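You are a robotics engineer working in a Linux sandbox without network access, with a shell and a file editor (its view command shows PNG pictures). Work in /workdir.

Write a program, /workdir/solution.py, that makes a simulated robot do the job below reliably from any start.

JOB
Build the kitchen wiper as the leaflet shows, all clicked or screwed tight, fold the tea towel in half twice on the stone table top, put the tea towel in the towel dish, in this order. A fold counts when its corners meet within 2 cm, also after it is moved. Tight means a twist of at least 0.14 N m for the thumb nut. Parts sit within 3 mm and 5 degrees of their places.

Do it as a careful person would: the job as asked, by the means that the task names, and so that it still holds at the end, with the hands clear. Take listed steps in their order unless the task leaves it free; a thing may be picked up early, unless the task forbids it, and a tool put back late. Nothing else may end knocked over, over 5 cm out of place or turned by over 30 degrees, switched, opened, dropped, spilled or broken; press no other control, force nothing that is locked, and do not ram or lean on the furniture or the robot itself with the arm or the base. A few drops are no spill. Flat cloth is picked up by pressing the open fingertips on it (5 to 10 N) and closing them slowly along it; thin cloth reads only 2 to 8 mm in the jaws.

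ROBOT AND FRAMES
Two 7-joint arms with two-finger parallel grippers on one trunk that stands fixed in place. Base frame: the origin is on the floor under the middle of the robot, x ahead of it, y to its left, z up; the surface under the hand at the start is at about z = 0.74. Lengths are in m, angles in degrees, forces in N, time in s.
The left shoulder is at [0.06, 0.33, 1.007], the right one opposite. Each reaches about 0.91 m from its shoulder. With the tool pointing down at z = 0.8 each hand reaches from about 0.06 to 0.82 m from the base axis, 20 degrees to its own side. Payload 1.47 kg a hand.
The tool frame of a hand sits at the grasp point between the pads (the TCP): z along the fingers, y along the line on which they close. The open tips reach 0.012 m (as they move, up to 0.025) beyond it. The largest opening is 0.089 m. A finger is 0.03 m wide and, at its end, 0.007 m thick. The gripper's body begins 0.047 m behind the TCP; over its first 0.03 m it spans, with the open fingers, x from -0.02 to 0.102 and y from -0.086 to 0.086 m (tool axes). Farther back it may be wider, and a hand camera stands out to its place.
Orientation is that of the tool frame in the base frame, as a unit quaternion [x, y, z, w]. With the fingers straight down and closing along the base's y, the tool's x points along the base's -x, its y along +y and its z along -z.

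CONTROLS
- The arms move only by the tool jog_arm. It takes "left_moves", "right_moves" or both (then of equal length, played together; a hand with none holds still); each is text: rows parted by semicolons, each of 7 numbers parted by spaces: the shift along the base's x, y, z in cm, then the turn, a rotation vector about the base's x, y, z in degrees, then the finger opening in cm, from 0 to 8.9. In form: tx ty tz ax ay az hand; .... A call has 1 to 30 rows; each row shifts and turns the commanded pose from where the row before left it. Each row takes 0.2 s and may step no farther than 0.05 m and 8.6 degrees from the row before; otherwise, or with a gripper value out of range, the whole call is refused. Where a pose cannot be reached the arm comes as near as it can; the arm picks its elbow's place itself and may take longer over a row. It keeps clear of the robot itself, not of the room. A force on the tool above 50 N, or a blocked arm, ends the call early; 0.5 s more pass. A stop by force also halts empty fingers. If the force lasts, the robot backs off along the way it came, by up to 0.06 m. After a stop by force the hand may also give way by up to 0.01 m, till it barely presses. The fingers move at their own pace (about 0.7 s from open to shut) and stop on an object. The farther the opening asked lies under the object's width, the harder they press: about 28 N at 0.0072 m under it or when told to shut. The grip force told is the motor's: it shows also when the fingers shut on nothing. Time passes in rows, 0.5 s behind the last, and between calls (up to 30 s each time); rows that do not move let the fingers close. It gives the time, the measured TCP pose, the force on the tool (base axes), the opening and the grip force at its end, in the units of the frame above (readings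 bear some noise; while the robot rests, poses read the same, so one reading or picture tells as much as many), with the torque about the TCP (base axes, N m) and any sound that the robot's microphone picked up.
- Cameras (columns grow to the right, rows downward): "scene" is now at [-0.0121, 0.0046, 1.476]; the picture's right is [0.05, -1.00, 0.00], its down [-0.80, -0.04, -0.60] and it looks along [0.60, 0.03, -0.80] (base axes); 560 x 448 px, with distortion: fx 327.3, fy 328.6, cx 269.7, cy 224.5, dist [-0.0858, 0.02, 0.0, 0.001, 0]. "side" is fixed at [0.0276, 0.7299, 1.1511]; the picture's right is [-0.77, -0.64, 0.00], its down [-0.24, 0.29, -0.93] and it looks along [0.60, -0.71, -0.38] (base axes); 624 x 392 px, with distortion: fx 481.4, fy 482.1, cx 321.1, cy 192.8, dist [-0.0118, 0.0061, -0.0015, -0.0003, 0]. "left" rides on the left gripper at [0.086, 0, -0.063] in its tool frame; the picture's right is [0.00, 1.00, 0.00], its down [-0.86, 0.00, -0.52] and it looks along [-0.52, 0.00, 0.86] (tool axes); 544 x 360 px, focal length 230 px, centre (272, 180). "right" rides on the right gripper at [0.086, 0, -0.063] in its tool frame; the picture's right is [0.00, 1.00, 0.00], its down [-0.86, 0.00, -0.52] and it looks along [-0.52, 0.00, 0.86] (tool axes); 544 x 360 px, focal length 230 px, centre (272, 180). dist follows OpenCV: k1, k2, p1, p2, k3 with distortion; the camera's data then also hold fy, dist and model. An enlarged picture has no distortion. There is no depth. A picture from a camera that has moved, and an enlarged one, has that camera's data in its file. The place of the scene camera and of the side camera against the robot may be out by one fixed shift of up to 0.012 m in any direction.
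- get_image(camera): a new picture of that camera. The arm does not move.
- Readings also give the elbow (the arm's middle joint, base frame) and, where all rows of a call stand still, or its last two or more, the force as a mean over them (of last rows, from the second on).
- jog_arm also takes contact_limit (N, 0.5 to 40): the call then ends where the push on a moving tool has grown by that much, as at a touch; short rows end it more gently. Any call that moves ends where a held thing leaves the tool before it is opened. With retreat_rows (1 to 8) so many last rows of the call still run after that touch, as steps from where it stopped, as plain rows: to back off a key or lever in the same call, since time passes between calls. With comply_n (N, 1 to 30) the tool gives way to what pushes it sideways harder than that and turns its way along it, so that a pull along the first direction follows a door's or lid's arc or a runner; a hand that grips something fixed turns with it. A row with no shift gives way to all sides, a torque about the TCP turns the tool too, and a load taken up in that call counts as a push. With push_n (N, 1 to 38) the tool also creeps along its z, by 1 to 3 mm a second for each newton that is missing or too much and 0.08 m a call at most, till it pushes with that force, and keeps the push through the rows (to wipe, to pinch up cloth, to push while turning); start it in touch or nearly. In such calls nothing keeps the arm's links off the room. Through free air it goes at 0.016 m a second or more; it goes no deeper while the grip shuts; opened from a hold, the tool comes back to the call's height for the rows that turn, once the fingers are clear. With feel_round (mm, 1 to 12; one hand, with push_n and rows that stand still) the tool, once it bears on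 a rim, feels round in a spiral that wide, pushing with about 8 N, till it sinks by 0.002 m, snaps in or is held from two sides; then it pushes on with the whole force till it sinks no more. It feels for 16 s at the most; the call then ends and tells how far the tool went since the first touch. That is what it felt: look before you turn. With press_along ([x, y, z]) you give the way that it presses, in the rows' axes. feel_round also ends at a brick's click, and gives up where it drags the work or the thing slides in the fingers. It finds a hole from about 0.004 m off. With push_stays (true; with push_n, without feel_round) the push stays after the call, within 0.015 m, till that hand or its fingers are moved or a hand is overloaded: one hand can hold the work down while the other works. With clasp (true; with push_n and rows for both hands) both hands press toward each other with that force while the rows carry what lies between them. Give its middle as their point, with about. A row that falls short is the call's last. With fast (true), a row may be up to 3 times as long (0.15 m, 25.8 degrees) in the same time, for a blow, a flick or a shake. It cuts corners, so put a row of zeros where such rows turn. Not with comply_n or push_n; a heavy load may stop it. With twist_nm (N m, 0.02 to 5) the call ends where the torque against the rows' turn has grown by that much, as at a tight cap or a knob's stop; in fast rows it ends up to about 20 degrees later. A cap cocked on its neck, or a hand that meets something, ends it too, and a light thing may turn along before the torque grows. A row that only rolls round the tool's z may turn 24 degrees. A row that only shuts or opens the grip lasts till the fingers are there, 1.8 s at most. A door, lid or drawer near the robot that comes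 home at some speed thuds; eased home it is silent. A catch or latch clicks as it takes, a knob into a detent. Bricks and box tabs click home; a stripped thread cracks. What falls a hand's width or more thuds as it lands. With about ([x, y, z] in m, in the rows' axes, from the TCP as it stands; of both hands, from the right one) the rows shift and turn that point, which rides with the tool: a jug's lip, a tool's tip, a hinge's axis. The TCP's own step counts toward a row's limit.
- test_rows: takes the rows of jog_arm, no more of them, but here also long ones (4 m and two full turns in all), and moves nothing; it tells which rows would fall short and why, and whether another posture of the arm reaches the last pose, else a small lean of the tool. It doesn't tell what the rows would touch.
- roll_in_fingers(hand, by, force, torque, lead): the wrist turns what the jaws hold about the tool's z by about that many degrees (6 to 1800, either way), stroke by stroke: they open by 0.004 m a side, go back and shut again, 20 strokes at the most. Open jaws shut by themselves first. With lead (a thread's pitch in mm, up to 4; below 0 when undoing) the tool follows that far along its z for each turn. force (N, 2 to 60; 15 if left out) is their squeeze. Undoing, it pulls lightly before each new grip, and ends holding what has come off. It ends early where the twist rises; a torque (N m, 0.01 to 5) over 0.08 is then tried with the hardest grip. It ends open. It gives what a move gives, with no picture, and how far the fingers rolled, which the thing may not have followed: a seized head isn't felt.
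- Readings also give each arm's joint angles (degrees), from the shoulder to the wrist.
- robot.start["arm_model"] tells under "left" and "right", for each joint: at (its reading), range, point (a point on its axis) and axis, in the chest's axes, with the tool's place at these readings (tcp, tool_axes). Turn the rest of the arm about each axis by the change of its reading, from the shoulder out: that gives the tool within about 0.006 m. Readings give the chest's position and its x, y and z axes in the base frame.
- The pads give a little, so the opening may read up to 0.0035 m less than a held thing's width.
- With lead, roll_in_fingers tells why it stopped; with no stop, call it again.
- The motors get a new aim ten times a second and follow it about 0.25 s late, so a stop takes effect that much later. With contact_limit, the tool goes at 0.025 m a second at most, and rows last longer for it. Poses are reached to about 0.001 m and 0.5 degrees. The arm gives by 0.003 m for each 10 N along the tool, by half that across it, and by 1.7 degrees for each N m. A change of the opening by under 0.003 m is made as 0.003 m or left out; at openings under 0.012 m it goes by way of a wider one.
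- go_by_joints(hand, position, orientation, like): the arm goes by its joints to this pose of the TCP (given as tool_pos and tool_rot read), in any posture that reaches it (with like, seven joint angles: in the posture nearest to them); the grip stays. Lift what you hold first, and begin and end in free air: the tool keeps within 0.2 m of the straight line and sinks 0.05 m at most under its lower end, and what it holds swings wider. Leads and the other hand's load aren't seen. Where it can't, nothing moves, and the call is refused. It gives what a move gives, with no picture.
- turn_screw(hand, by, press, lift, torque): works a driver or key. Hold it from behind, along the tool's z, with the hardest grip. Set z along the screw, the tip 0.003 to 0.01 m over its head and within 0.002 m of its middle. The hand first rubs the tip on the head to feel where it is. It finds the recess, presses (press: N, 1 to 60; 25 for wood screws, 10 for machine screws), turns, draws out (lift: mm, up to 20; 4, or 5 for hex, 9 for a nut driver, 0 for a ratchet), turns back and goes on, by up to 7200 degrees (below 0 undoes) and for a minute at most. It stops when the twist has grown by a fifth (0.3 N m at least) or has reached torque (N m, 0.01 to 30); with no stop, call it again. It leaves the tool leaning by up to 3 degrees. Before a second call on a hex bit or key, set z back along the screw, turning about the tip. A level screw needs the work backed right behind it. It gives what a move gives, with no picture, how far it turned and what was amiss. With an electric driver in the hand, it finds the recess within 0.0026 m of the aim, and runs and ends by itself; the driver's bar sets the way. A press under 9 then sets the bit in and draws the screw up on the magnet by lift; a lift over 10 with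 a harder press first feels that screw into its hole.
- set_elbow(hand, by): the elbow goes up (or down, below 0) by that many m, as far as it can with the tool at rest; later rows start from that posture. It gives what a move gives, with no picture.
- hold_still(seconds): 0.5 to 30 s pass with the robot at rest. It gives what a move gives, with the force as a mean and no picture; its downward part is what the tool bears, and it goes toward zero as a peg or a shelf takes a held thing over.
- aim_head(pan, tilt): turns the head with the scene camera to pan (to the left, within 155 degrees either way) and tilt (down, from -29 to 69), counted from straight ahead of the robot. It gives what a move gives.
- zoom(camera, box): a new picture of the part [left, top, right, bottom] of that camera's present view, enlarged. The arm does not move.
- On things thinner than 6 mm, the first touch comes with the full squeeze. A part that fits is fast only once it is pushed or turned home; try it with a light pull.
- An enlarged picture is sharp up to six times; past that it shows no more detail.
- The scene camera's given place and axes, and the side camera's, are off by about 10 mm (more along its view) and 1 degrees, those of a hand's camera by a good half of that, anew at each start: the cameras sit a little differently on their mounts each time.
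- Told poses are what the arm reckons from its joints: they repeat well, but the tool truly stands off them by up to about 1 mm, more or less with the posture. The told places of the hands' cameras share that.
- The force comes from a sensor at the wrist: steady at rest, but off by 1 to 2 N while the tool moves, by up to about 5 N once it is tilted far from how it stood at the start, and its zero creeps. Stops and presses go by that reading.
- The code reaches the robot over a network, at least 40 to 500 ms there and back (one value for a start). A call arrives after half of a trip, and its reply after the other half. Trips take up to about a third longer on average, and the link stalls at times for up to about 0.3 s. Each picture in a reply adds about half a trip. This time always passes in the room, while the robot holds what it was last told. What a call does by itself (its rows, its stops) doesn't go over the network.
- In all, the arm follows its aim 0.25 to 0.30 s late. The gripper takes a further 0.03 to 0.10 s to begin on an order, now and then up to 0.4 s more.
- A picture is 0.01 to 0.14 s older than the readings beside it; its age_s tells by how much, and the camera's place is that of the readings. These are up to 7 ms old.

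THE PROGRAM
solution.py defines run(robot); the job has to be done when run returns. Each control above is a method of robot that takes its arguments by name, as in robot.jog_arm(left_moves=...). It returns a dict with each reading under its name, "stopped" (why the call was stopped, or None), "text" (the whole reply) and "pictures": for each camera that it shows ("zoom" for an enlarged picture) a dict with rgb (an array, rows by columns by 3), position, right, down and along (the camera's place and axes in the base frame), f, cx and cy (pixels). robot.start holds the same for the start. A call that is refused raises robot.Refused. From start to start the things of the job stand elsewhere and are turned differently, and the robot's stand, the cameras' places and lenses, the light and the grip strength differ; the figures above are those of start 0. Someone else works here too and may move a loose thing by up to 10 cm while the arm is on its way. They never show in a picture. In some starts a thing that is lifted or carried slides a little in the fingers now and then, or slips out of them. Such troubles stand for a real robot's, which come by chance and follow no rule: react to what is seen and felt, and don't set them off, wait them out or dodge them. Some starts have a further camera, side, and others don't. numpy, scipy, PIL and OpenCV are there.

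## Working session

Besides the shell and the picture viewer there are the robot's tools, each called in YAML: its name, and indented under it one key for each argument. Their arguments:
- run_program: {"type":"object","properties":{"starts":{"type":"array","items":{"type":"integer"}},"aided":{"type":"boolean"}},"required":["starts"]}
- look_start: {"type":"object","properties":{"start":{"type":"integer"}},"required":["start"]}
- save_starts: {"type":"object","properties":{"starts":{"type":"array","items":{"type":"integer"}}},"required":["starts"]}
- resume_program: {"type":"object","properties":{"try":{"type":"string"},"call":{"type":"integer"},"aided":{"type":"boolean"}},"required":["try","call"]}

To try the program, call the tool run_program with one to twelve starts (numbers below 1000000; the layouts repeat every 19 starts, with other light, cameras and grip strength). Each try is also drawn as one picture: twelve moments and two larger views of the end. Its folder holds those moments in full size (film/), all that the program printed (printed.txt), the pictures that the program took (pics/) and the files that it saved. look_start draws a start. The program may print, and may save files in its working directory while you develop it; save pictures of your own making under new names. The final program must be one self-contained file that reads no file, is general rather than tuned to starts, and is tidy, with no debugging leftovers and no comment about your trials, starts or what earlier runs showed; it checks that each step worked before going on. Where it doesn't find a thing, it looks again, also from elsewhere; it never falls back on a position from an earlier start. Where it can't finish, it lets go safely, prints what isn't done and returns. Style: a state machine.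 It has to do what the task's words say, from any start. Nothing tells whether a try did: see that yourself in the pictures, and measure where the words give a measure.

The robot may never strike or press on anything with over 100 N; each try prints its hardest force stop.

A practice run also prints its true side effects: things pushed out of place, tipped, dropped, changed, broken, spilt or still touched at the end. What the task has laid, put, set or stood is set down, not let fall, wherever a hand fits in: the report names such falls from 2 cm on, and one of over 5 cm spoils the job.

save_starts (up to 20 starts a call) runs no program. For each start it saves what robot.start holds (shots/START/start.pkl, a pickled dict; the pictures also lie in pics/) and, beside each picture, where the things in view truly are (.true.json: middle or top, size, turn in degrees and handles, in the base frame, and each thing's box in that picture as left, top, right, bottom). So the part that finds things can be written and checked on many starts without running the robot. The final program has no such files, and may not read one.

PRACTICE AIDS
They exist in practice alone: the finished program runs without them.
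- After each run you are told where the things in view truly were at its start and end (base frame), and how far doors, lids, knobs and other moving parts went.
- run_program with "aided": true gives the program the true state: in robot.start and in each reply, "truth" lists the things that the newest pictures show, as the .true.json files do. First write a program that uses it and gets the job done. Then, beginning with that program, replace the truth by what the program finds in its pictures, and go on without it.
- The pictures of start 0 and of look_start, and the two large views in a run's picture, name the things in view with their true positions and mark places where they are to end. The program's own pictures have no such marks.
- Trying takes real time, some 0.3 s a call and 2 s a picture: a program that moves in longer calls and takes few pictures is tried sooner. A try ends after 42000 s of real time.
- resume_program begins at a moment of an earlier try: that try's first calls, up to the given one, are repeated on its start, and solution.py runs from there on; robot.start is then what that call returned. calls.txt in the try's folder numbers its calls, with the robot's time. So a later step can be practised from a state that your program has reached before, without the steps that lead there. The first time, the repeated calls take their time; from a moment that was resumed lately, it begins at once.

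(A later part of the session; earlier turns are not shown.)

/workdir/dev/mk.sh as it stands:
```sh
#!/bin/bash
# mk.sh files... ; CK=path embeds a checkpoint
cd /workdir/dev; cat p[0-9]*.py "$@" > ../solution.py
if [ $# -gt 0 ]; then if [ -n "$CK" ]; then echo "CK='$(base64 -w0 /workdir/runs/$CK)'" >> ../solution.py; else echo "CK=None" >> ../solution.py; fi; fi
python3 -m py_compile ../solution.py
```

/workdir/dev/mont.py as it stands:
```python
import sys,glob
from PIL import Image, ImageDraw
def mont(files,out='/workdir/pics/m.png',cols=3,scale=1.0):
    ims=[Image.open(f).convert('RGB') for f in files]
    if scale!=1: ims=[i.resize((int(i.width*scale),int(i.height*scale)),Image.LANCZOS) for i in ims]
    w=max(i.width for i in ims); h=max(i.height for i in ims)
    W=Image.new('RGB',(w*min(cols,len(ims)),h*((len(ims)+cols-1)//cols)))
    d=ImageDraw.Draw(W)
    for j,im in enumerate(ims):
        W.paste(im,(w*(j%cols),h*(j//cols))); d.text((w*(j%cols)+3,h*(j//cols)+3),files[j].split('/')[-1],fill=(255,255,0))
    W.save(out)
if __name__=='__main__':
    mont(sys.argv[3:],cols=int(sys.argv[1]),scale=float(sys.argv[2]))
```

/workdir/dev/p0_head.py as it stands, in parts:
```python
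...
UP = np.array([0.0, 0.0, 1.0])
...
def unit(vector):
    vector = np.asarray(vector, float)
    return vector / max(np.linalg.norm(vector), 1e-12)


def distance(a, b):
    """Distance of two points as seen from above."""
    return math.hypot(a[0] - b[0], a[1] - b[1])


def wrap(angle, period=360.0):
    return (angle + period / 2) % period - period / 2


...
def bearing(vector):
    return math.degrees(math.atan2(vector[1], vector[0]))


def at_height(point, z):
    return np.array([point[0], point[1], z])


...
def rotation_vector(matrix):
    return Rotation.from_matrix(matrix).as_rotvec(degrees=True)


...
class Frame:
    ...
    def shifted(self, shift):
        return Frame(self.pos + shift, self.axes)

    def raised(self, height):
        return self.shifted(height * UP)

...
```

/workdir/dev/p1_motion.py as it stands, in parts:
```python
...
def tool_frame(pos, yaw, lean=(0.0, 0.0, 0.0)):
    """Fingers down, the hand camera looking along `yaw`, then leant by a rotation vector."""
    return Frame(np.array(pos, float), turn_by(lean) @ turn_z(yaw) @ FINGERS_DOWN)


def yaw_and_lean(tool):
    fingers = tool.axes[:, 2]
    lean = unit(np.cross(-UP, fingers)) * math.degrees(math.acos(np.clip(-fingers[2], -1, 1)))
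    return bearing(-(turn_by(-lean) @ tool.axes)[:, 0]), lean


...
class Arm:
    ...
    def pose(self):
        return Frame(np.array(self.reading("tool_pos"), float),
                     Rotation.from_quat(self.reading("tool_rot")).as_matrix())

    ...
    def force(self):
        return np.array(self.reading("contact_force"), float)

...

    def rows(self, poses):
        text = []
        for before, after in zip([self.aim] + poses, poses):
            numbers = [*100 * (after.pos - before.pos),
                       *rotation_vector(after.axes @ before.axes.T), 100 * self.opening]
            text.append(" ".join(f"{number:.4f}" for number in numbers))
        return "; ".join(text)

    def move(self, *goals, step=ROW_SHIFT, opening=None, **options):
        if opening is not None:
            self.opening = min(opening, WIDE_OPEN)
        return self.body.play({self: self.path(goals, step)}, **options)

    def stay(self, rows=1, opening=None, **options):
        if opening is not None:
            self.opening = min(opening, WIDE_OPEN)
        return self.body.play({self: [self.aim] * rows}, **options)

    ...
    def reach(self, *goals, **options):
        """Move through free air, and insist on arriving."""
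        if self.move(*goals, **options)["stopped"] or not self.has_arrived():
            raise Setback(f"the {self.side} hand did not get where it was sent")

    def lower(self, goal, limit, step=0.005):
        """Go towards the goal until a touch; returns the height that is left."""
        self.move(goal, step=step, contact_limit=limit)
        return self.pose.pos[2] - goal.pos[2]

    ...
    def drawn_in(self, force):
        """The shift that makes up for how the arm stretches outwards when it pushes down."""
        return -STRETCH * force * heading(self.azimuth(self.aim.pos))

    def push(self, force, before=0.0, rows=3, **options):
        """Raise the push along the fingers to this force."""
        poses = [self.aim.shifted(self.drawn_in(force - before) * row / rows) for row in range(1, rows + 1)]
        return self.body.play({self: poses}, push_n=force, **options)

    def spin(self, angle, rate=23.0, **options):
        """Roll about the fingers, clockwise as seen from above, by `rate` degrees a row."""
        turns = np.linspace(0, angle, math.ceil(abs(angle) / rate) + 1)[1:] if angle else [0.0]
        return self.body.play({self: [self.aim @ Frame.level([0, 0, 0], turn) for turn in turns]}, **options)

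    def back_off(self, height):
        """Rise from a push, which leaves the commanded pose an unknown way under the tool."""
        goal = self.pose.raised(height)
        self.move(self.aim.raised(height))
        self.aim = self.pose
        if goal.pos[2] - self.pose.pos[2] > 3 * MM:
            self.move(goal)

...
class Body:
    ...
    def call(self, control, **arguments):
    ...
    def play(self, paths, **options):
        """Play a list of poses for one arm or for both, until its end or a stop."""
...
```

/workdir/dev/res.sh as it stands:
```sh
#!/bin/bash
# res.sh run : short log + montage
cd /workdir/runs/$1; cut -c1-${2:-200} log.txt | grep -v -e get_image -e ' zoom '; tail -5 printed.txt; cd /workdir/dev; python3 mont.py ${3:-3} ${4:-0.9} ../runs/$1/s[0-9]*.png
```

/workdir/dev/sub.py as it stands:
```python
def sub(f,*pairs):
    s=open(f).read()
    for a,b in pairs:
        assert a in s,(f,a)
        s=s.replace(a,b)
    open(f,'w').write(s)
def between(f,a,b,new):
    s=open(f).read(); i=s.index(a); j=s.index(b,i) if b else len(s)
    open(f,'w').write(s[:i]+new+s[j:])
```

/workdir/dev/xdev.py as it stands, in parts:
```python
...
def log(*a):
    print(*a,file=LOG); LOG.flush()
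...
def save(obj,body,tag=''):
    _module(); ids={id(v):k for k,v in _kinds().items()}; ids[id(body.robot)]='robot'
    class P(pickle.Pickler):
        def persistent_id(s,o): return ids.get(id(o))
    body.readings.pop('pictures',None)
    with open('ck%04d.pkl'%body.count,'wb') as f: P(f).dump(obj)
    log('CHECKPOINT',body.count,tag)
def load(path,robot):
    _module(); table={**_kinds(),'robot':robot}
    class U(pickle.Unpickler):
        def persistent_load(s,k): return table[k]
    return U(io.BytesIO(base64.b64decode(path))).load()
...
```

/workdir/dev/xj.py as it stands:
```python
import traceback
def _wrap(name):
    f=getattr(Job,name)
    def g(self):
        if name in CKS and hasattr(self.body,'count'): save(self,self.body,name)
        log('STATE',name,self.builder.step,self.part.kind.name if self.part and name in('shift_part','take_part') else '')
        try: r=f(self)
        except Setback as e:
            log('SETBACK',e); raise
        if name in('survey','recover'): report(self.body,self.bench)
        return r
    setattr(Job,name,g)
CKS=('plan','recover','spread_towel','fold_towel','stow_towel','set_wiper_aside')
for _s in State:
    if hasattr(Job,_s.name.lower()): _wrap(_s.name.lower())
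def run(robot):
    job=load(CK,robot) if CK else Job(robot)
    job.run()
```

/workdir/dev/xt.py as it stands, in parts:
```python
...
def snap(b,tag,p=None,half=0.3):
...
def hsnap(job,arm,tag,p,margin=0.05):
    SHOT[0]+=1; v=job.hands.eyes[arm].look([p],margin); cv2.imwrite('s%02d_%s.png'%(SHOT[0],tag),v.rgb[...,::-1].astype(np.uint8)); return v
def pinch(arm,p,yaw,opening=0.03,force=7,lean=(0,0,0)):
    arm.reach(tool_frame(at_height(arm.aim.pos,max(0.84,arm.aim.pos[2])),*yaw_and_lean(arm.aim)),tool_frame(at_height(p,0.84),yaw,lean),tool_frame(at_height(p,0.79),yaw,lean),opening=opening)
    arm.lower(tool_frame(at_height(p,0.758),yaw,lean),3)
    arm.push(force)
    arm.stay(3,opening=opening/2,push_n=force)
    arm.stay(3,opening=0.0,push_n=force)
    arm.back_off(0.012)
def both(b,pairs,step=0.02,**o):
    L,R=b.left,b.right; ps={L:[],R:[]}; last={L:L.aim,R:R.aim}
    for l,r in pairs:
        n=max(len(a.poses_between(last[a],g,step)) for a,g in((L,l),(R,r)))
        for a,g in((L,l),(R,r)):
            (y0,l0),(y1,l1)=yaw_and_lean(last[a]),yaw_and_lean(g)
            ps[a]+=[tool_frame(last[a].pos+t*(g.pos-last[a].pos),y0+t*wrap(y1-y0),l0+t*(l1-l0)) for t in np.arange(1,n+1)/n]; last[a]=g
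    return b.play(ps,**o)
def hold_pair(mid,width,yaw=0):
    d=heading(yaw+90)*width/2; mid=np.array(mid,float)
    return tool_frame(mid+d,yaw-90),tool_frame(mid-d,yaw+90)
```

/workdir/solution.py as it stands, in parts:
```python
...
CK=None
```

View /workdir/pics/m.png

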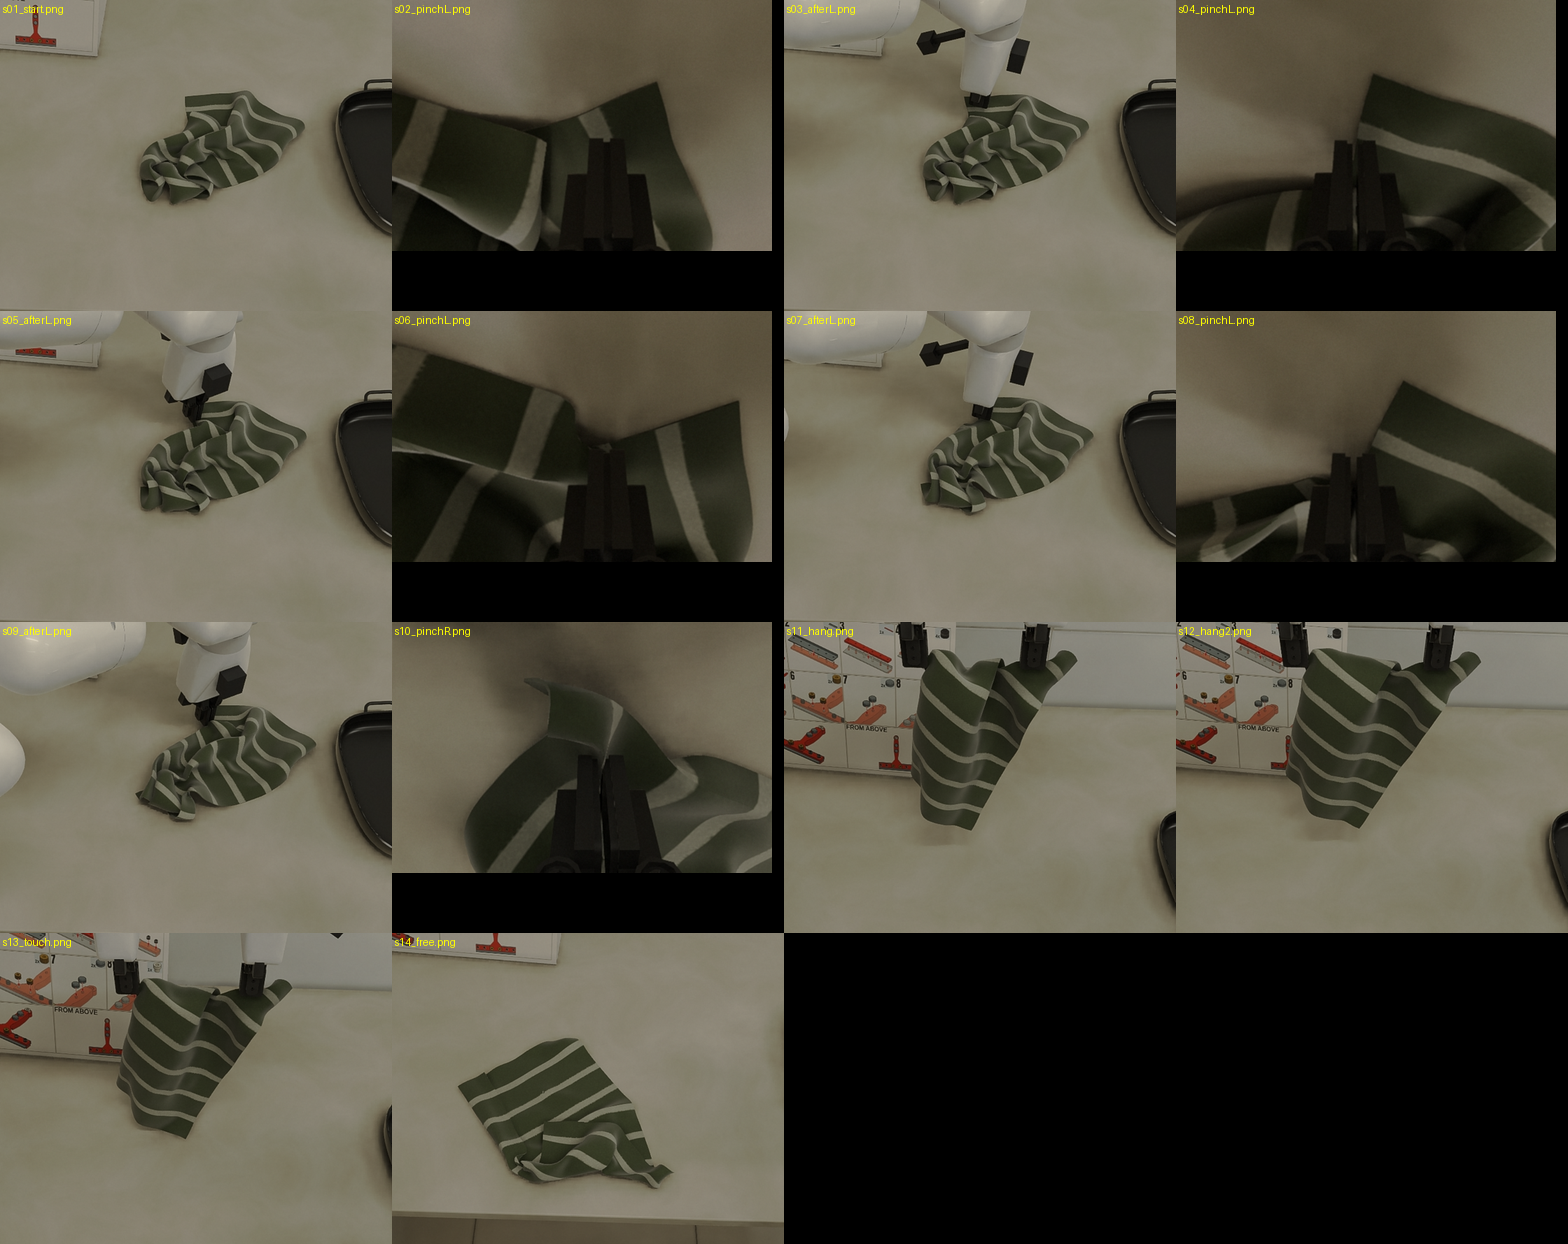

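```bash
cd /workdir/dev && python3 - <<'EOF'
from sub import *
sub('p1_motion.py',('''    def rows(self, poses):
        text = []
        for before, after in zip([self.aim] + poses, poses):
            numbers = [*100 * (after.pos - before.pos),
                       *rotation_vector(after.axes @ before.axes.T), 100 * self.opening]
''','''    def rows(self, poses, openings=None):
        text = []
        for before, after, opening in zip([self.aim] + poses, poses, openings or itertools.repeat(self.opening)):
            numbers = [*100 * (after.pos - before.pos),
                       *rotation_vector(after.axes @ before.axes.T), 100 * opening]
'''),('''    def spin(self''','''    def shut_slowly(self, force, step=0.004):
        """Shut the fingers bit by bit while they push with this force."""
        openings = [*np.linspace(self.opening, 0.0, math.floor(self.opening / step) + 1)[1:], 0.0]
        moves = self.rows([self.aim] * len(openings), openings)
        self.body.call("jog_arm", push_n=force, **{f"{self.side}_moves": moves})
        self.aim, self.opening = self.pose, 0.0

    def spin(self'''))
sub('xt.py',('''    arm.stay(3,opening=opening/2,push_n=force)
    arm.stay(3,opening=0.0,push_n=force)
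    arm.back_off(0.012)''','''    arm.shut_slowly(force)
    arm.back_off(0.012)
    return arm.width>0.0008
def slide(arm,p,q,yaw,force=4,opening=0.0):
    arm.reach(tool_frame(at_height(arm.aim.pos,max(0.82,arm.aim.pos[2])),*yaw_and_lean(arm.aim)),tool_frame(at_height(p,0.82),yaw),tool_frame(at_height(p,0.785),yaw),opening=opening)
    arm.lower(tool_frame(at_height(p,0.758),yaw),2)
    arm.push(force)
    arm.move(arm.aim.shifted(at_height(np.array(q)-p,0)),step=0.008,push_n=force)
    arm.back_off(0.02)'''))
EOF
cat > xe.py <<'EOF'
def run(robot):
    job=load(CK,robot); b=job.body; L,R=b.arms
    c=snap(b,'start',(0.5,-0.1,0.74))
    along=unit(c[3]-c[2]); inward=np.array([-along[1],along[0],0]); yaw=wrap(bearing(inward)+180)
    p=c[3]-0.018*along+0.012*inward
    slide(L,p,p+0.03*along-0.05*inward,yaw-90); hsnap(job,L,'slideL',L.pose.pos-0.04*UP)
    c=snap(b,'afterS',(0.5,-0.1,0.74))
    along=unit(c[3]-c[2]); inward=np.array([-along[1],along[0],0]); yaw=wrap(bearing(inward)+180)
    for k,(a,i,o,y) in enumerate([(0.02,0.024,0.035,-90),(0.025,0.022,0.035,-45),(0.03,0.03,0.04,-90)]):
        pl=c[3]-a*along+i*inward
        ok=pinch(L,pl,yaw+y,opening=o); hsnap(job,L,'pinchL',L.pose.pos-0.03*UP)
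        c=snap(b,'afterL',(0.5,-0.1,0.74))
        if ok: break
    pr=c[2]+0.015*along+0.015*inward
    pinch(R,pr,yaw+90,opening=0.035); hsnap(job,R,'pinchR',R.pose.pos-0.03*UP)
    w=distance(pl,pr); m=(pl+pr)/2; log('w',w)
    both(b,[hold_pair(at_height(m,0.85),w,yaw),hold_pair([0.55,-0.1,1.0],w,yaw/2),hold_pair([0.55,0,1.12],w)])
    snap(b,'hang',(0.55,0,0.9))
    b.play({L:[L.aim]*3,R:[R.aim]*3})
    both(b,[hold_pair([0.55,0,1.12],w+0.05)],step=0.002,contact_limit=2); b.play({L:[L.aim]*3,R:[R.aim]*3})
    snap(b,'hang2',(0.55,0,0.9))
    w=distance(L.pose.pos,R.pose.pos)-0.006
    both(b,[hold_pair([0.64,0,1.09],w),hold_pair([0.62,0,1.03],w)]); snap(b,'touch',(0.55,0,0.85))
    both(b,[hold_pair([0.46,0,0.87],w)])
    both(b,[hold_pair([0.36,0,0.785],w),hold_pair([0.29,0,0.772],w)])
    L.opening=R.opening=0.03; b.play({L:[L.aim]*2,R:[R.aim]*2})
    both(b,[hold_pair([0.29,0,0.86],w),hold_pair([0.33,0,1.0],0.7)]); snap(b,'free',(0.45,0,0.74)); save(job,b,'flat')
EOF
CK=026_start6/ck0470.pkl ./mk.sh xdev.py xj.py xt.py xe.py
```

```text
(no output)
```

resume_program:
  try: "026_start6"
  call: 470
  aided: true

```text
start 6: the program crashed; ended at 753 s after 11 calls; force stops 0; side effects: none; picture: runs/030_start6/film.png
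truly, at the start (base frame, m): wiper head middle [0.381, 0.098, 0.757], turned 94.0 degrees; rubber strip middle [0.311, 0.15, 0.746], turned -90.0 degrees; clamp bar middle [0.536, 0.048, 0.744], turned 89.0 degrees; wiper handle middle [0.462, 0.379, 0.754], turned -92.0 degrees; black button middle [0.578, 0.269, 0.745], turned -177.0 degrees; black button middle [0.315, 0.471, 0.745], turned 37.0 degrees; black button middle [0.312, 0.308, 0.745], turned 93.0 degrees; black button middle [0.659, 0.348, 0.745], turned -73.0 degrees; thumb nut middle [0.661, 0.491, 0.746], turned 47.0 degrees; thumb nut middle [0.298, 0.386, 0.746], turned -62.0 degrees; grip pad middle [0.251, 0.221, 0.745], turned -22.0 degrees; grip pad middle [0.521, 0.232, 0.745], turned 87.0 degrees; hanging eyelet middle [0.622, 0.299, 0.749], turned 33.0 degrees; tea towel middle [0.495, -0.135, 0.755], its own corners [[0.447, -0.034, 0.741], [0.415, -0.105, 0.741], [0.559, -0.286, 0.741], [0.616, -0.106, 0.741]], 41% lying open; stone table top top [0.59, 0.0, 0.74], turned -90.0 degrees; towel dish top [0.483, -0.445, 0.744], turned -84.0 degrees
truly, at the end (base frame, m): wiper head middle [0.377, 0.402, 0.757], turned 179.0 degrees; rubber strip middle [0.377, 0.398, 0.753], turned -1.0 degrees; clamp bar middle [0.377, 0.402, 0.755], turned 179.0 degrees; wiper handle middle [0.378, 0.495, 0.755], turned 0.0 degrees; black button middle [0.445, 0.4, 0.765], turned -128.0 degrees; black button middle [0.485, 0.399, 0.765], turned 45.0 degrees; black button middle [0.309, 0.403, 0.765], turned 159.0 degrees; black button middle [0.269, 0.404, 0.765], turned -45.0 degrees; thumb nut middle [0.401, 0.401, 0.77], turned 77.0 degrees; thumb nut middle [0.353, 0.402, 0.77], turned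 -17.0 degrees; grip pad middle [0.379, 0.539, 0.769], turned 68.0 degrees; grip pad middle [0.378, 0.503, 0.769], turned 156.0 degrees; hanging eyelet middle [0.379, 0.587, 0.756], turned 102.0 degrees; tea towel middle [0.505, -0.131, 0.753], its own corners [[0.447, -0.034, 0.741], [0.415, -0.105, 0.741], [0.566, -0.292, 0.741], [0.655, -0.099, 0.741]], 48% lying open; stone table top top [0.59, 0.0, 0.74], turned -90.0 degrees; towel dish top [0.483, -0.445, 0.744], turned -84.0 degrees
Traceback (most recent call last):
  File "solution.py", line 2082, in run
    ok=pinch(L,pl,yaw+y,opening=o); hsnap(job,L,'pinchL',L.pose.pos-0.03*UP)
  File "solution.py", line 2049, in pinch
    arm.reach(tool_frame(at_height(arm.aim.pos,max(0.84,arm.aim.pos[2])),*yaw_and_lean(arm.aim)),tool_frame(at_height(p,0.84),yaw,lean),tool_frame(at_height(p,0.79),yaw,lean),opening=opening)
    ~~~~~~~~~^^^^^^^^^^^^^^^^^^^^^^^^^^^^^^^^^^^^^^^^^^^^^^^^^^^^^^^^^^^^^^^^^^^^^^^^^^^^^^^^^^^^^^^^^^^^^^^^^^^^^^^^^^^^^^^^^^^^^^^^^^^^^^^^^^^^^^^^^^^^^^^^^^^^^^^^^^^^^^^^^^^^^^^^^^^^^^^^^^
  File "solution.py", line 233, in reach
    raise Setback(f"the {self.side} hand did not get where it was sent")
<run_path>.Setback: the left hand did not get where it was sent
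```

```bash
cd /workdir/dev && ./res.sh 030_start6 150 4 0.7 | grep -v 'jog_ . 1 '
```

```text
TOWEL start [[0.447, -0.034, 0.741], [0.415, -0.105, 0.741], [0.559, -0.286, 0.741], [0.616, -0.106, 0.741]] {'centre': [0.495, -0.135, 0.755], 'corne
473 t744.3 jog_ l 24  [ 0.6008 -0.1206  0.7852] y-107.4 l0.2 F [0.4 0.1 0.2] Tz -0.01 g 0.0 22.2 
474 t746.2 jog_ l 6 {'contact_limit': 2} [ 0.6    -0.1199  0.7666] y-107.4 l0.2 F [ 0.5 -0.1  0.9] Tz -0.01 g 0.0 21.8 stopped in row 6 (left hand): T
475 t747.5 jog_ l 3 {'push_n': 4} [ 0.5999 -0.1198  0.7663] y-107.4 l0.3 F [ 1.2 -0.2  3.8] Tz 0.0 g 0.0 22.1 
476 t749.4 jog_ l 8 {'push_n': 4} [ 0.6371 -0.1107  0.7661] y-107.5 l0.3 F [-1.  -0.3  4.5] Tz -0.01 g 0.0 22.3 left hand out of reach, approached as 
TOWEL afterS [[0.447, -0.034, 0.741], [0.415, -0.105, 0.741], [0.566, -0.292, 0.741], [0.655, -0.099, 0.741]] {'centre': [0.505, -0.131, 0.753], 'corn
481 t752.6 jog_ l 7  [ 0.6371 -0.1095  0.787 ] y-107.5 l0.4 F [ 0.3  0.2 -0.2] Tz -0.01 g 0.0348 0.1 left hand out of reach, approached as far as the 
    arm.reach(tool_frame(at_height(arm.aim.pos,max(0.84,arm.aim.pos[2])),*yaw_and_lean(arm.aim)),tool_frame(at_height(p,0.84),yaw,lean),tool_frame(at_height(p,0.79),yaw,lean),opening=opening)
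    ~~~~~~~~~^^^^^^^^^^^^^^^^^^^^^^^^^^^^^^^^^^^^^^^^^^^^^^^^^^^^^^^^^^^^^^^^^^^^^^^^^^^^^^^^^^^^^^^^^^^^^^^^^^^^^^^^^^^^^^^^^^^^^^^^^^^^^^^^^^^^^^^^^^^^^^^^^^^^^^^^^^^^^^^^^^^^^^^^^^^^^^^^^^
  File "solution.py", line 233, in reach
    raise Setback(f"the {self.side} hand did not get where it was sent")
<run_path>.Setback: the left hand did not get where it was sent
```

View /workdir/pics/m.png

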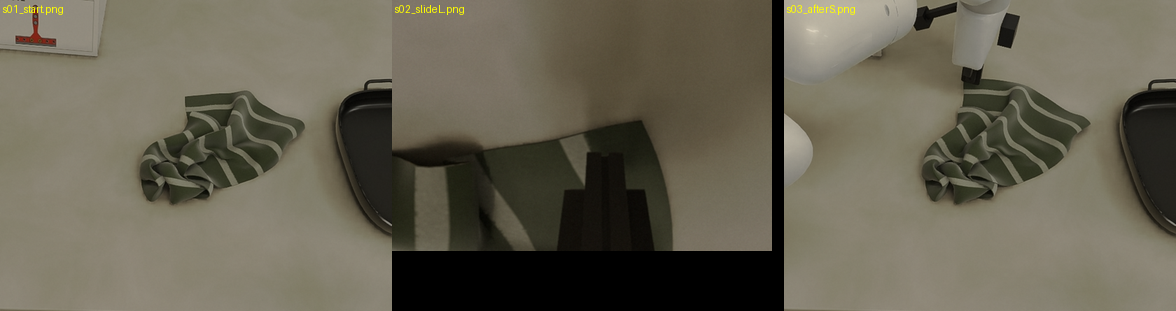

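```bash
cd /workdir/dev && sed -i 's/slide(L,p,p+0.03\*along-0.05\*inward,yaw-90)/slide(L,p,p+np.array([0.05,0.05,0]),yaw-90)/' xe.py && CK=026_start6/ck0470.pkl ./mk.sh xdev.py xj.py xt.py xe.py
```

```text
(no output)
```

resume_program:
  try: "026_start6"
  call: 470
  aided: true

```text
start 6: the program ran to its end; ended at 821 s after 53 calls; force stops 0; side effects: none; picture: runs/031_start6/film.png
truly, at the start (base frame, m): wiper head middle [0.381, 0.098, 0.757], turned 94.0 degrees; rubber strip middle [0.311, 0.15, 0.746], turned -90.0 degrees; clamp bar middle [0.536, 0.048, 0.744], turned 89.0 degrees; wiper handle middle [0.462, 0.379, 0.754], turned -92.0 degrees; black button middle [0.578, 0.269, 0.745], turned -177.0 degrees; black button middle [0.315, 0.471, 0.745], turned 37.0 degrees; black button middle [0.312, 0.308, 0.745], turned 93.0 degrees; black button middle [0.659, 0.348, 0.745], turned -73.0 degrees; thumb nut middle [0.661, 0.491, 0.746], turned 47.0 degrees; thumb nut middle [0.298, 0.386, 0.746], turned -62.0 degrees; grip pad middle [0.251, 0.221, 0.745], turned -22.0 degrees; grip pad middle [0.521, 0.232, 0.745], turned 87.0 degrees; hanging eyelet middle [0.622, 0.299, 0.749], turned 33.0 degrees; tea towel middle [0.495, -0.135, 0.755], its own corners [[0.447, -0.034, 0.741], [0.415, -0.105, 0.741], [0.559, -0.286, 0.741], [0.616, -0.106, 0.741]], 41% lying open; stone table top top [0.59, 0.0, 0.74], turned -90.0 degrees; towel dish top [0.483, -0.445, 0.744], turned -84.0 degrees
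truly, at the end (base frame, m): wiper head middle [0.377, 0.402, 0.757], turned 179.0 degrees; rubber strip middle [0.377, 0.398, 0.753], turned -1.0 degrees; clamp bar middle [0.377, 0.402, 0.755], turned 179.0 degrees; wiper handle middle [0.378, 0.495, 0.755], turned 0.0 degrees; black button middle [0.445, 0.4, 0.765], turned -128.0 degrees; black button middle [0.485, 0.399, 0.765], turned 45.0 degrees; black button middle [0.309, 0.403, 0.765], turned 159.0 degrees; black button middle [0.269, 0.404, 0.765], turned -45.0 degrees; thumb nut middle [0.401, 0.401, 0.77], turned 77.0 degrees; thumb nut middle [0.353, 0.402, 0.77], turned -17.0 degrees; grip pad middle [0.379, 0.539, 0.769], turned 68.0 degrees; grip pad middle [0.378, 0.503, 0.769], turned 156.0 degrees; hanging eyelet middle [0.379, 0.587, 0.756], turned 102.0 degrees; tea towel middle [0.422, 0.024, 0.742], its own corners [[0.52, 0.162, 0.741], [0.535, -0.092, 0.741], [0.306, -0.115, 0.746], [0.311, 0.122, 0.743]], 80% lying open; stone table top top [0.59, 0.0, 0.74], turned -90.0 degrees; towel dish top [0.483, -0.445, 0.744], turned -84.0 degrees
```

```bash
cd /workdir/dev && ./res.sh 031_start6 150 4 0.7 | grep -v 'jog_ . 1 '
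```

```text
TOWEL start [[0.447, -0.034, 0.741], [0.415, -0.105, 0.741], [0.559, -0.286, 0.741], [0.616, -0.106, 0.741]] {'centre': [0.495, -0.135, 0.755], 'corne
473 t744.3 jog_ l 24  [ 0.6008 -0.1206  0.7852] y-107.4 l0.2 F [0.4 0.1 0.2] Tz -0.01 g 0.0 22.2 
474 t746.2 jog_ l 6 {'contact_limit': 2} [ 0.6    -0.1199  0.7666] y-107.4 l0.2 F [ 0.5 -0.1  0.9] Tz -0.01 g 0.0 21.8 stopped in row 6 (left hand): T
475 t747.5 jog_ l 3 {'push_n': 4} [ 0.5999 -0.1198  0.7663] y-107.4 l0.3 F [ 1.2 -0.2  3.8] Tz 0.0 g 0.0 22.1 
476 t750.0 jog_ l 9 {'push_n': 4} [ 0.6503 -0.0706  0.7661] y-107.4 l0.4 F [ 0.1 -0.6  4.5] Tz 0.0 g 0.0 22.3 
TOWEL afterS [[0.447, -0.034, 0.741], [0.415, -0.105, 0.741], [0.593, -0.296, 0.741], [0.667, -0.059, 0.741]] {'centre': [0.514, -0.12, 0.752], 'corne
482 t754.7 jog_ l 7  [ 0.6376 -0.0715  0.7899] y-107.4 l0.2 F [0.3 0.2 0. ] Tz 0.0 g 0.0348 0.0 
483 t756.8 jog_ l 7 {'contact_limit': 3} [ 0.6381 -0.0717  0.7666] y-107.4 l0.2 F [ 0.3 -0.2  1.1] Tz 0.0 g 0.0348 0.0 stopped in row 7 (left hand): T
484 t758.1 jog_ l 3 {'push_n': 7} [ 0.6382 -0.0717  0.7663] y-107.4 l0.4 F [-0.3 -0.1  6. ] Tz -0.01 g 0.0351 0.3 
485 t762.0 jog_ l 9 {'push_n': 7} [ 0.6381 -0.0719  0.7661] y-107.5 l0.6 F [-0.6  0.4  6.2] Tz -0.01 g 0.0 22.3 
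TOWEL afterL [[0.447, -0.034, 0.741], [0.415, -0.105, 0.741], [0.594, -0.295, 0.741], [0.68, -0.057, 0.741]] {'centre': [0.515, -0.119, 0.752], 'corne
491 t768.0 jog_ l 12  [ 0.6512 -0.0747  0.7904] y-62.4 l0.0 F [0.  0.1 0. ] Tz 0.0 g 0.0348 0.1 
492 t770.2 jog_ l 7 {'contact_limit': 3} [ 0.6516 -0.0749  0.7669] y-62.4 l0.0 F [ 0.4 -0.1  0.3] Tz 0.0 g 0.0348 0.0 stopped in row 7 (left hand): TO
493 t771.5 jog_ l 3 {'push_n': 7} [ 0.652  -0.0751  0.7664] y-62.4 l0.4 F [-0.5  0.4  6.6] Tz -0.01 g 0.0351 0.5 
494 t775.8 jog_ l 9 {'push_n': 7} [ 0.6517 -0.0749  0.7664] y-62.1 l0.3 F [-0.2  0.5  6.2] Tz 0.0 g 0.0024 27.9 
TOWEL afterL [[0.447, -0.034, 0.741], [0.415, -0.105, 0.741], [0.597, -0.294, 0.741], [0.66, -0.068, 0.741]] {'centre': [0.517, -0.116, 0.752], 'corne
500 t782.1 jog_ r 13  [ 0.5872 -0.275   0.7901] y72.6 l0.1 F [ 0.  -0.1  0.7] Tz 0.02 g 0.0351 0.1 
501 t784.1 jog_ r 7 {'contact_limit': 3} [ 0.5861 -0.2743  0.7669] y72.6 l0.2 F [-0.1 -0.1  1.1] Tz 0.01 g 0.0351 0.3 stopped in row 7 (right hand): T
502 t785.4 jog_ r 3 {'push_n': 7} [ 0.5871 -0.2743  0.7663] y72.8 l0.2 F [-1.2 -0.5  7.2] Tz 0.02 g 0.0356 1.0 
503 t792.9 jog_ r 9 {'push_n': 7} [ 0.5874 -0.274   0.7665] y72.6 l0.2 F [-0.9  0.4  6.9] Tz 0.01 g 0.0024 7.0 
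w 0.21097252122079937
507 t800.6 jog_ l 24  [0.5499 0.1059 1.1208] y-90.0 l0.4 F [ 0.1 -0.4 -0.7] Tz -0.03 g 0.0024 27.8 
507 t800.6 jog_ r 24  [ 0.5502 -0.1055  1.12  ] y90.2 l0.1 F [0.2 0.2 0. ] Tz 0.0 g 0.0024 6.1 
TOWEL hang [[0.559, 0.164, 0.793], [0.545, -0.079, 0.772], [0.551, -0.115, 1.094], [0.559, 0.107, 1.082]] {'centre': [0.55, 0.024, 0.956], 'corners': 
510 t802.4 jog_ l 3  [0.5499 0.106  1.1206] y-90.0 l0.4 F [ 0.1 -0.5 -0.8] Tz -0.03 g 0.0024 28.2 
510 t802.4 jog_ r 3  [ 0.5501 -0.1054  1.12  ] y90.3 l0.1 F [0.  0.3 0. ] Tz -0.01 g 0.0024 5.9 
511 t803.9 jog_ l 13 {'contact_limit': 2} [0.5503 0.1086 1.1202] y-90.0 l0.5 F [ 0.2 -1.8 -0.3] Tz -0.01 g 0.0024 27.8 stopped in row 4 (left hand): T
511 t803.9 jog_ r 13 {'contact_limit': 2} [ 0.5497 -0.1091  1.12  ] y90.3 l0.3 F [-0.2  1.9  0.1] Tz -0.01 g 0.0024 6.6 stopped in row 4 (left hand): 
512 t805.2 jog_ l 3  [0.5504 0.1086 1.1203] y-90.0 l0.5 F [ 0.2 -1.9 -0.2] Tz -0.02 g 0.0024 27.9 
512 t805.2 jog_ r 3  [ 0.5498 -0.1091  1.12  ] y90.3 l0.3 F [-0.1  1.9  0. ] Tz -0.01 g 0.0024 6.1 
TOWEL hang2 [[0.557, 0.164, 0.793], [0.538, -0.079, 0.773], [0.55, -0.118, 1.093], [0.561, 0.11, 1.083]] {'centre': [0.549, 0.025, 0.956], 'corners': 
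515 t808.2 jog_ l 9  [0.6193 0.1063 1.0309] y-90.0 l0.1 F [ 0.  -0.5 -0.2] Tz -0.03 g 0.0024 28.1 
515 t808.2 jog_ r 9  [ 0.6197 -0.1059  1.0298] y89.8 l0.3 F [-0.3  0.4  0.2] Tz 0.0 g 0.0024 6.6 
TOWEL touch [[0.637, 0.165, 0.741], [0.647, -0.086, 0.741], [0.621, -0.116, 1.003], [0.629, 0.108, 0.992]] {'centre': [0.633, 0.025, 0.871], 'corners'
518 t811.9 jog_ l 12  [0.4601 0.106  0.8714] y-90.0 l0.1 F [ 0.2 -0.4  0.3] Tz -0.04 g 0.0024 28.2 
518 t811.9 jog_ r 12  [ 0.4603 -0.1057  0.8703] y89.8 l0.4 F [-0.1  0.4  0.2] Tz 0.0 g 0.0024 7.0 
519 t814.7 jog_ l 11  [0.2904 0.1058 0.7738] y-90.0 l0.1 F [ 0.8 -0.8  0.2] Tz -0.04 g 0.0024 27.5 
519 t814.7 jog_ r 11  [ 0.2908 -0.106   0.7728] y89.7 l0.4 F [-0.1  0.7  0.3] Tz 0.0 g 0.0024 6.5 
520 t816.0 jog_ l 2  [0.29   0.1068 0.7735] y-90.0 l0.2 F [ 0.4 -0.6 -0.3] Tz -0.01 g 0.0297 0.0 
520 t816.0 jog_ r 2  [ 0.2907 -0.1057  0.7727] y89.7 l0.4 F [0.  0.2 0.1] Tz 0.0 g 0.0297 0.1 
521 t820.8 jog_ l 20  [0.3303 0.3511 1.0005] y-90.0 l0.1 F [ 0.5 -0.2 -0.6] Tz -0.01 g 0.0297 0.1 
521 t820.8 jog_ r 20  [ 0.3307 -0.3503  1.0001] y89.8 l0.4 F [0.  0.1 0. ] Tz -0.01 g 0.0297 0.0 
TOWEL free [[0.52, 0.162, 0.741], [0.535, -0.092, 0.741], [0.306, -0.115, 0.746], [0.311, 0.122, 0.743]] {'centre': [0.422, 0.024, 0.742], 'corners': 
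CHECKPOINT 523 flat
```

View /workdir/pics/m.png

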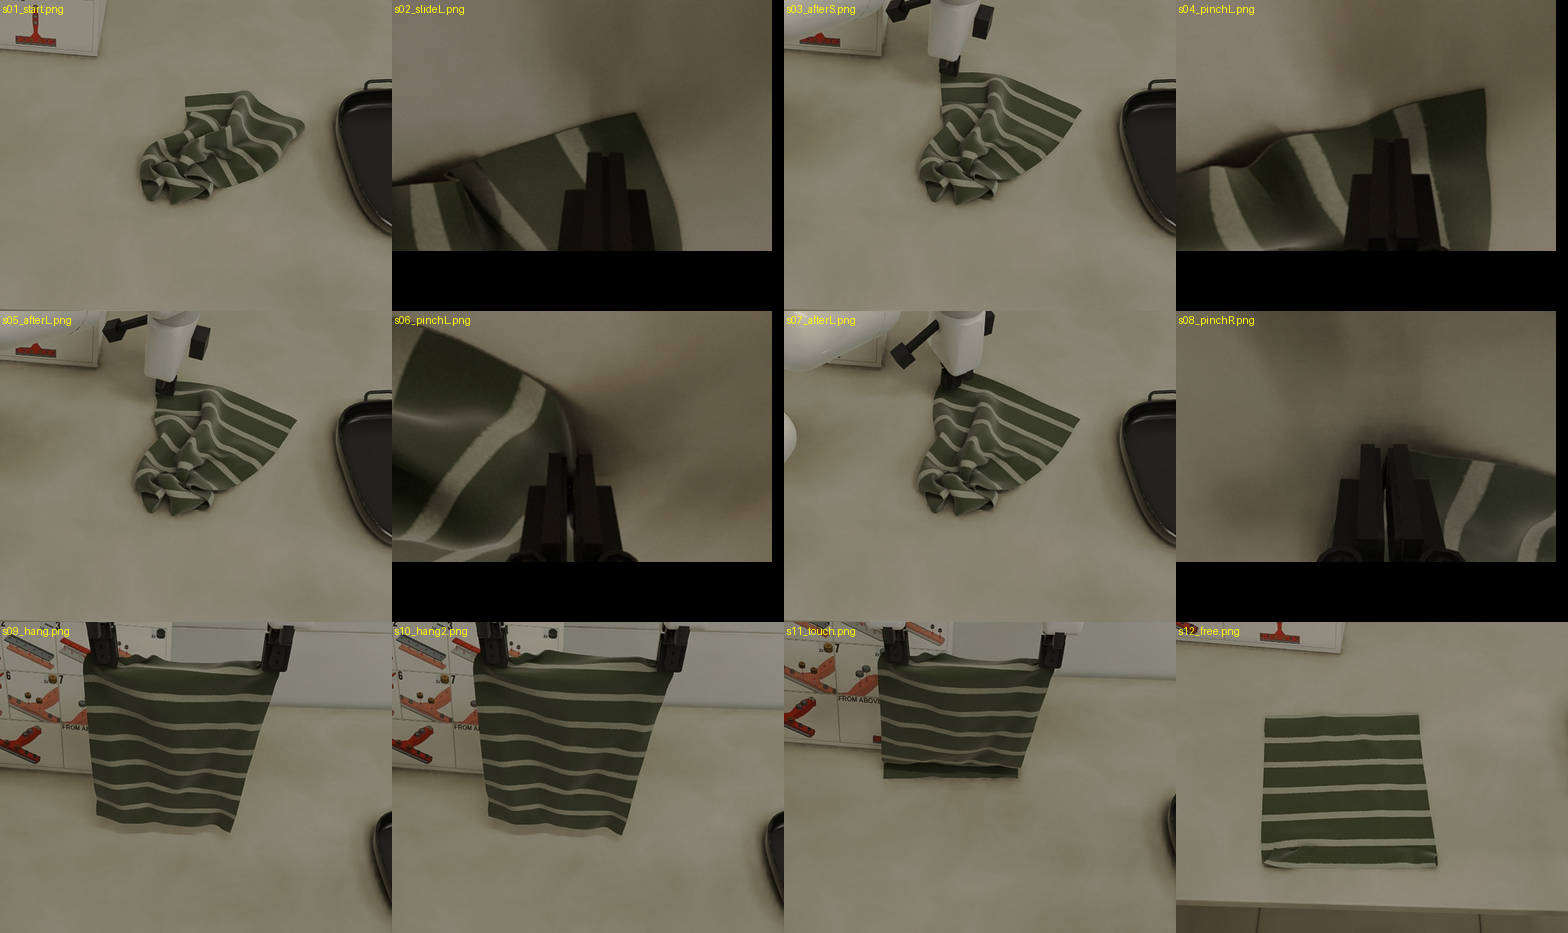

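```bash
cd /workdir/dev && cat >> xt.py <<'EOF'
def fresh(robot,count,openings=None):
    job=load(CK,robot); b=job.body; b.readings=dict(robot.start); b.count=count
    for a in b.arms:
        a.aim=a.pose; a.opening=0.0 if a.width<0.009 else a.width
    return job,b,b.left,b.right
def away(b):
    L,R=b.arms
    both(b,[(L.aim.raised(0.08),R.aim.raised(0.08)),hold_pair([0.33,0,1.0],0.8)],step=0.045)
EOF
cat > xe.py <<'EOF'
def run(robot):
    job,b,L,R=fresh(robot,514)
    w=distance(L.pose.pos,R.pose.pos)-0.005
    both(b,[hold_pair([0.28,0,1.125],w)]); b.play({L:[L.aim]*5,R:[R.aim]*5})
    both(b,[hold_pair([0.30,0,1.09],w),hold_pair([0.38,0,1.02],w)],step=0.012); snap(b,'touch',(0.4,0,0.85))
    both(b,[hold_pair([0.6,0,0.80],w),hold_pair([0.65,0,0.77],w)],step=0.015)
    L.opening=R.opening=0.035; b.play({L:[L.aim]*2,R:[R.aim]*2})
    away(b); snap(b,'free',(0.45,0,0.74)); save(job,b,'flat')
EOF
CK=026_start6/ck0470.pkl ./mk.sh xdev.py xj.py xt.py xe.py
```

```text
(no output)
```

resume_program:
  try: "031_start6"
  call: 514
  aided: true

```text
start 6: the program ran to its end; ended at 827 s after 10 calls; force stops 0; side effects: none; picture: runs/032_start6/film.png
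truly, at the start (base frame, m): wiper head middle [0.381, 0.098, 0.757], turned 94.0 degrees; rubber strip middle [0.311, 0.15, 0.746], turned -90.0 degrees; clamp bar middle [0.536, 0.048, 0.744], turned 89.0 degrees; wiper handle middle [0.462, 0.379, 0.754], turned -92.0 degrees; black button middle [0.578, 0.269, 0.745], turned -177.0 degrees; black button middle [0.315, 0.471, 0.745], turned 37.0 degrees; black button middle [0.312, 0.308, 0.745], turned 93.0 degrees; black button middle [0.659, 0.348, 0.745], turned -73.0 degrees; thumb nut middle [0.661, 0.491, 0.746], turned 47.0 degrees; thumb nut middle [0.298, 0.386, 0.746], turned -62.0 degrees; grip pad middle [0.251, 0.221, 0.745], turned -22.0 degrees; grip pad middle [0.521, 0.232, 0.745], turned 87.0 degrees; hanging eyelet middle [0.622, 0.299, 0.749], turned 33.0 degrees; tea towel middle [0.495, -0.135, 0.755], its own corners [[0.447, -0.034, 0.741], [0.415, -0.105, 0.741], [0.559, -0.286, 0.741], [0.616, -0.106, 0.741]], 41% lying open; stone table top top [0.59, 0.0, 0.74], turned -90.0 degrees; towel dish top [0.483, -0.445, 0.744], turned -84.0 degrees
truly, at the end (base frame, m): wiper head middle [0.377, 0.402, 0.757], turned 179.0 degrees; rubber strip middle [0.377, 0.398, 0.753], turned -1.0 degrees; clamp bar middle [0.377, 0.402, 0.755], turned 179.0 degrees; wiper handle middle [0.378, 0.495, 0.755], turned 0.0 degrees; black button middle [0.445, 0.4, 0.765], turned -128.0 degrees; black button middle [0.485, 0.399, 0.765], turned 45.0 degrees; black button middle [0.309, 0.403, 0.765], turned 159.0 degrees; black button middle [0.269, 0.404, 0.765], turned -45.0 degrees; thumb nut middle [0.401, 0.401, 0.77], turned 77.0 degrees; thumb nut middle [0.353, 0.402, 0.77], turned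 -17.0 degrees; grip pad middle [0.379, 0.539, 0.769], turned 68.0 degrees; grip pad middle [0.378, 0.503, 0.769], turned 156.0 degrees; hanging eyelet middle [0.379, 0.587, 0.756], turned 102.0 degrees; tea towel middle [0.516, 0.03, 0.742], its own corners [[0.357, 0.178, 0.741], [0.33, -0.073, 0.742], [0.667, -0.116, 0.741], [0.691, 0.111, 0.741]], 95% lying open; stone table top top [0.59, 0.0, 0.74], turned -90.0 degrees; towel dish top [0.483, -0.445, 0.744], turned -84.0 degrees
```

```bash
cd /workdir/dev && ./res.sh 032_start6 350 4 1 | grep -v 'jog_ '
```

```text
TOWEL touch [[0.315, 0.166, 0.741], [0.306, -0.086, 0.742], [0.38, -0.116, 0.993], [0.389, 0.108, 0.982]] {'centre': [0.372, 0.024, 0.861], 'corners': [[0.378, 0.16, 0.781], [0.315, 0.166, 0.741], [0.306, -0.086, 0.742], [0.38, -0.116, 0.993]], 'top_z': 1.007, 'lies_open': 0.25}
TOWEL free [[0.357, 0.178, 0.741], [0.33, -0.073, 0.742], [0.667, -0.116, 0.741], [0.691, 0.111, 0.741]] {'centre': [0.516, 0.03, 0.742], 'corners': [[0.691, 0.111, 0.741], [0.357, 0.178, 0.741], [0.33, -0.073, 0.742], [0.667, -0.116, 0.741]], 'top_z': 0.754, 'lies_open': 0.95}
CHECKPOINT 524 flat
```

View /workdir/pics/m.png

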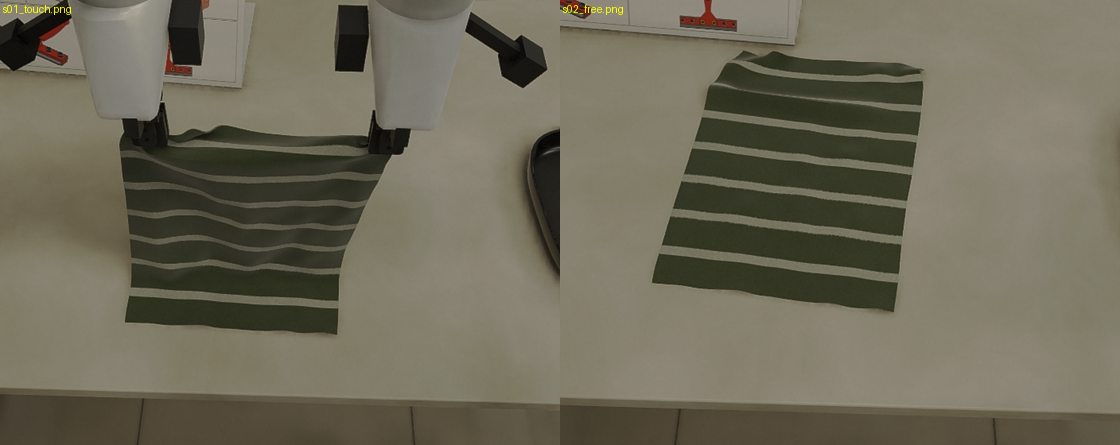

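```bash
cd /workdir/dev && cat >> xt.py <<'EOF'
def touch(arm,p,yaw,opening,lean=(0,0,0)):
    arm.reach(tool_frame(at_height(arm.aim.pos,max(0.84,arm.aim.pos[2])),*yaw_and_lean(arm.aim)),tool_frame(at_height(p,0.84),yaw,lean),tool_frame(at_height(p,0.785),yaw,lean),opening=opening)
    arm.lower(tool_frame(at_height(p,0.755),yaw,lean),3)
def shut(b,arms,force=7,step=0.004):
    b.play({a:[a.aim.shifted(a.drawn_in(force)*k/3) for k in(1,2,3)] for a in arms},push_n=force)
    o=arms[0].opening; ops=[*np.linspace(o,0.0,math.floor(o/step)+1)[1:],0.0]
    b.call('jog_arm',push_n=force,**{a.side+'_moves':a.rows([a.aim]*len(ops),ops) for a in arms})
    for a in arms: a.aim,a.opening=a.pose,0.0
    for a in arms: a.back_off(0.012)
    return [a.width for a in arms]
def gaps(c): return 'c0-c3 %.3f c1-c2 %.3f c0-c1 %.3f c2-c3 %.3f'%tuple(np.linalg.norm(c[i]-c[j]) for i,j in((0,3),(1,2),(0,1),(2,3)))
EOF
cat > xe.py <<'EOF'
def run(robot):
    job,b,L,R=fresh(robot,524)
    c=snap(b,'start',(0.5,0,0.74))
    across=unit(c[0]-c[1]); along=np.array([across[1],-across[0],0]); yaw=bearing(along)
    pl=c[0]+0.18*along-0.025*across; pr=c[1]+0.18*along+0.025*across
    touch(L,pl,yaw-90,0.035); touch(R,pr,yaw+90,0.035); log(shut(b,[L,R]))
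    c=snap(b,'pinched',(0.5,0,0.74))
    w=distance(pl,pr); m=(pl+pr)/2
    both(b,[hold_pair(at_height(m,0.965),w,yaw)]); snap(b,'up',(0.5,0,0.84))
    both(b,[hold_pair([0.55,0,0.965],w)]); b.play({L:[L.aim]*4,R:[R.aim]*4})
    both(b,[hold_pair([0.38,0,0.795],w),hold_pair([0.34,0,0.772],w)],step=0.012)
    L.opening=R.opening=0.035; b.play({L:[L.aim]*2,R:[R.aim]*2})
    away(b); c=snap(b,'fold1',(0.45,0,0.74),0.2); log(gaps(c)); save(job,b,'fold1')
    across=unit(c[0]-c[1]+c[3]-c[2]); along=np.array([across[1],-across[0],0]); yaw=bearing(across)
    p=c.mean(axis=0)-0.088*along
    touch(R,p,yaw+90,0.04); log(shut(b,[R])); hsnap(job,R,'pinchR',R.pose.pos-0.03*UP,0.1)
    R.reach(R.aim.raised(0.135),step=0.015); c=snap(b,'up',(0.5,0,0.84),0.2)
    R.reach(R.aim.shifted([0,-0.12,-0.12]),R.aim.shifted([0,-0.16,-0.137]),step=0.012)
    R.stay(2,opening=0.04); away(b); c=snap(b,'fold2',(0.45,-0.1,0.74),0.2); log(gaps(c)); save(job,b,'fold2')
EOF
CK=026_start6/ck0470.pkl ./mk.sh xdev.py xj.py xt.py xe.py
```

```text
(no output)
```

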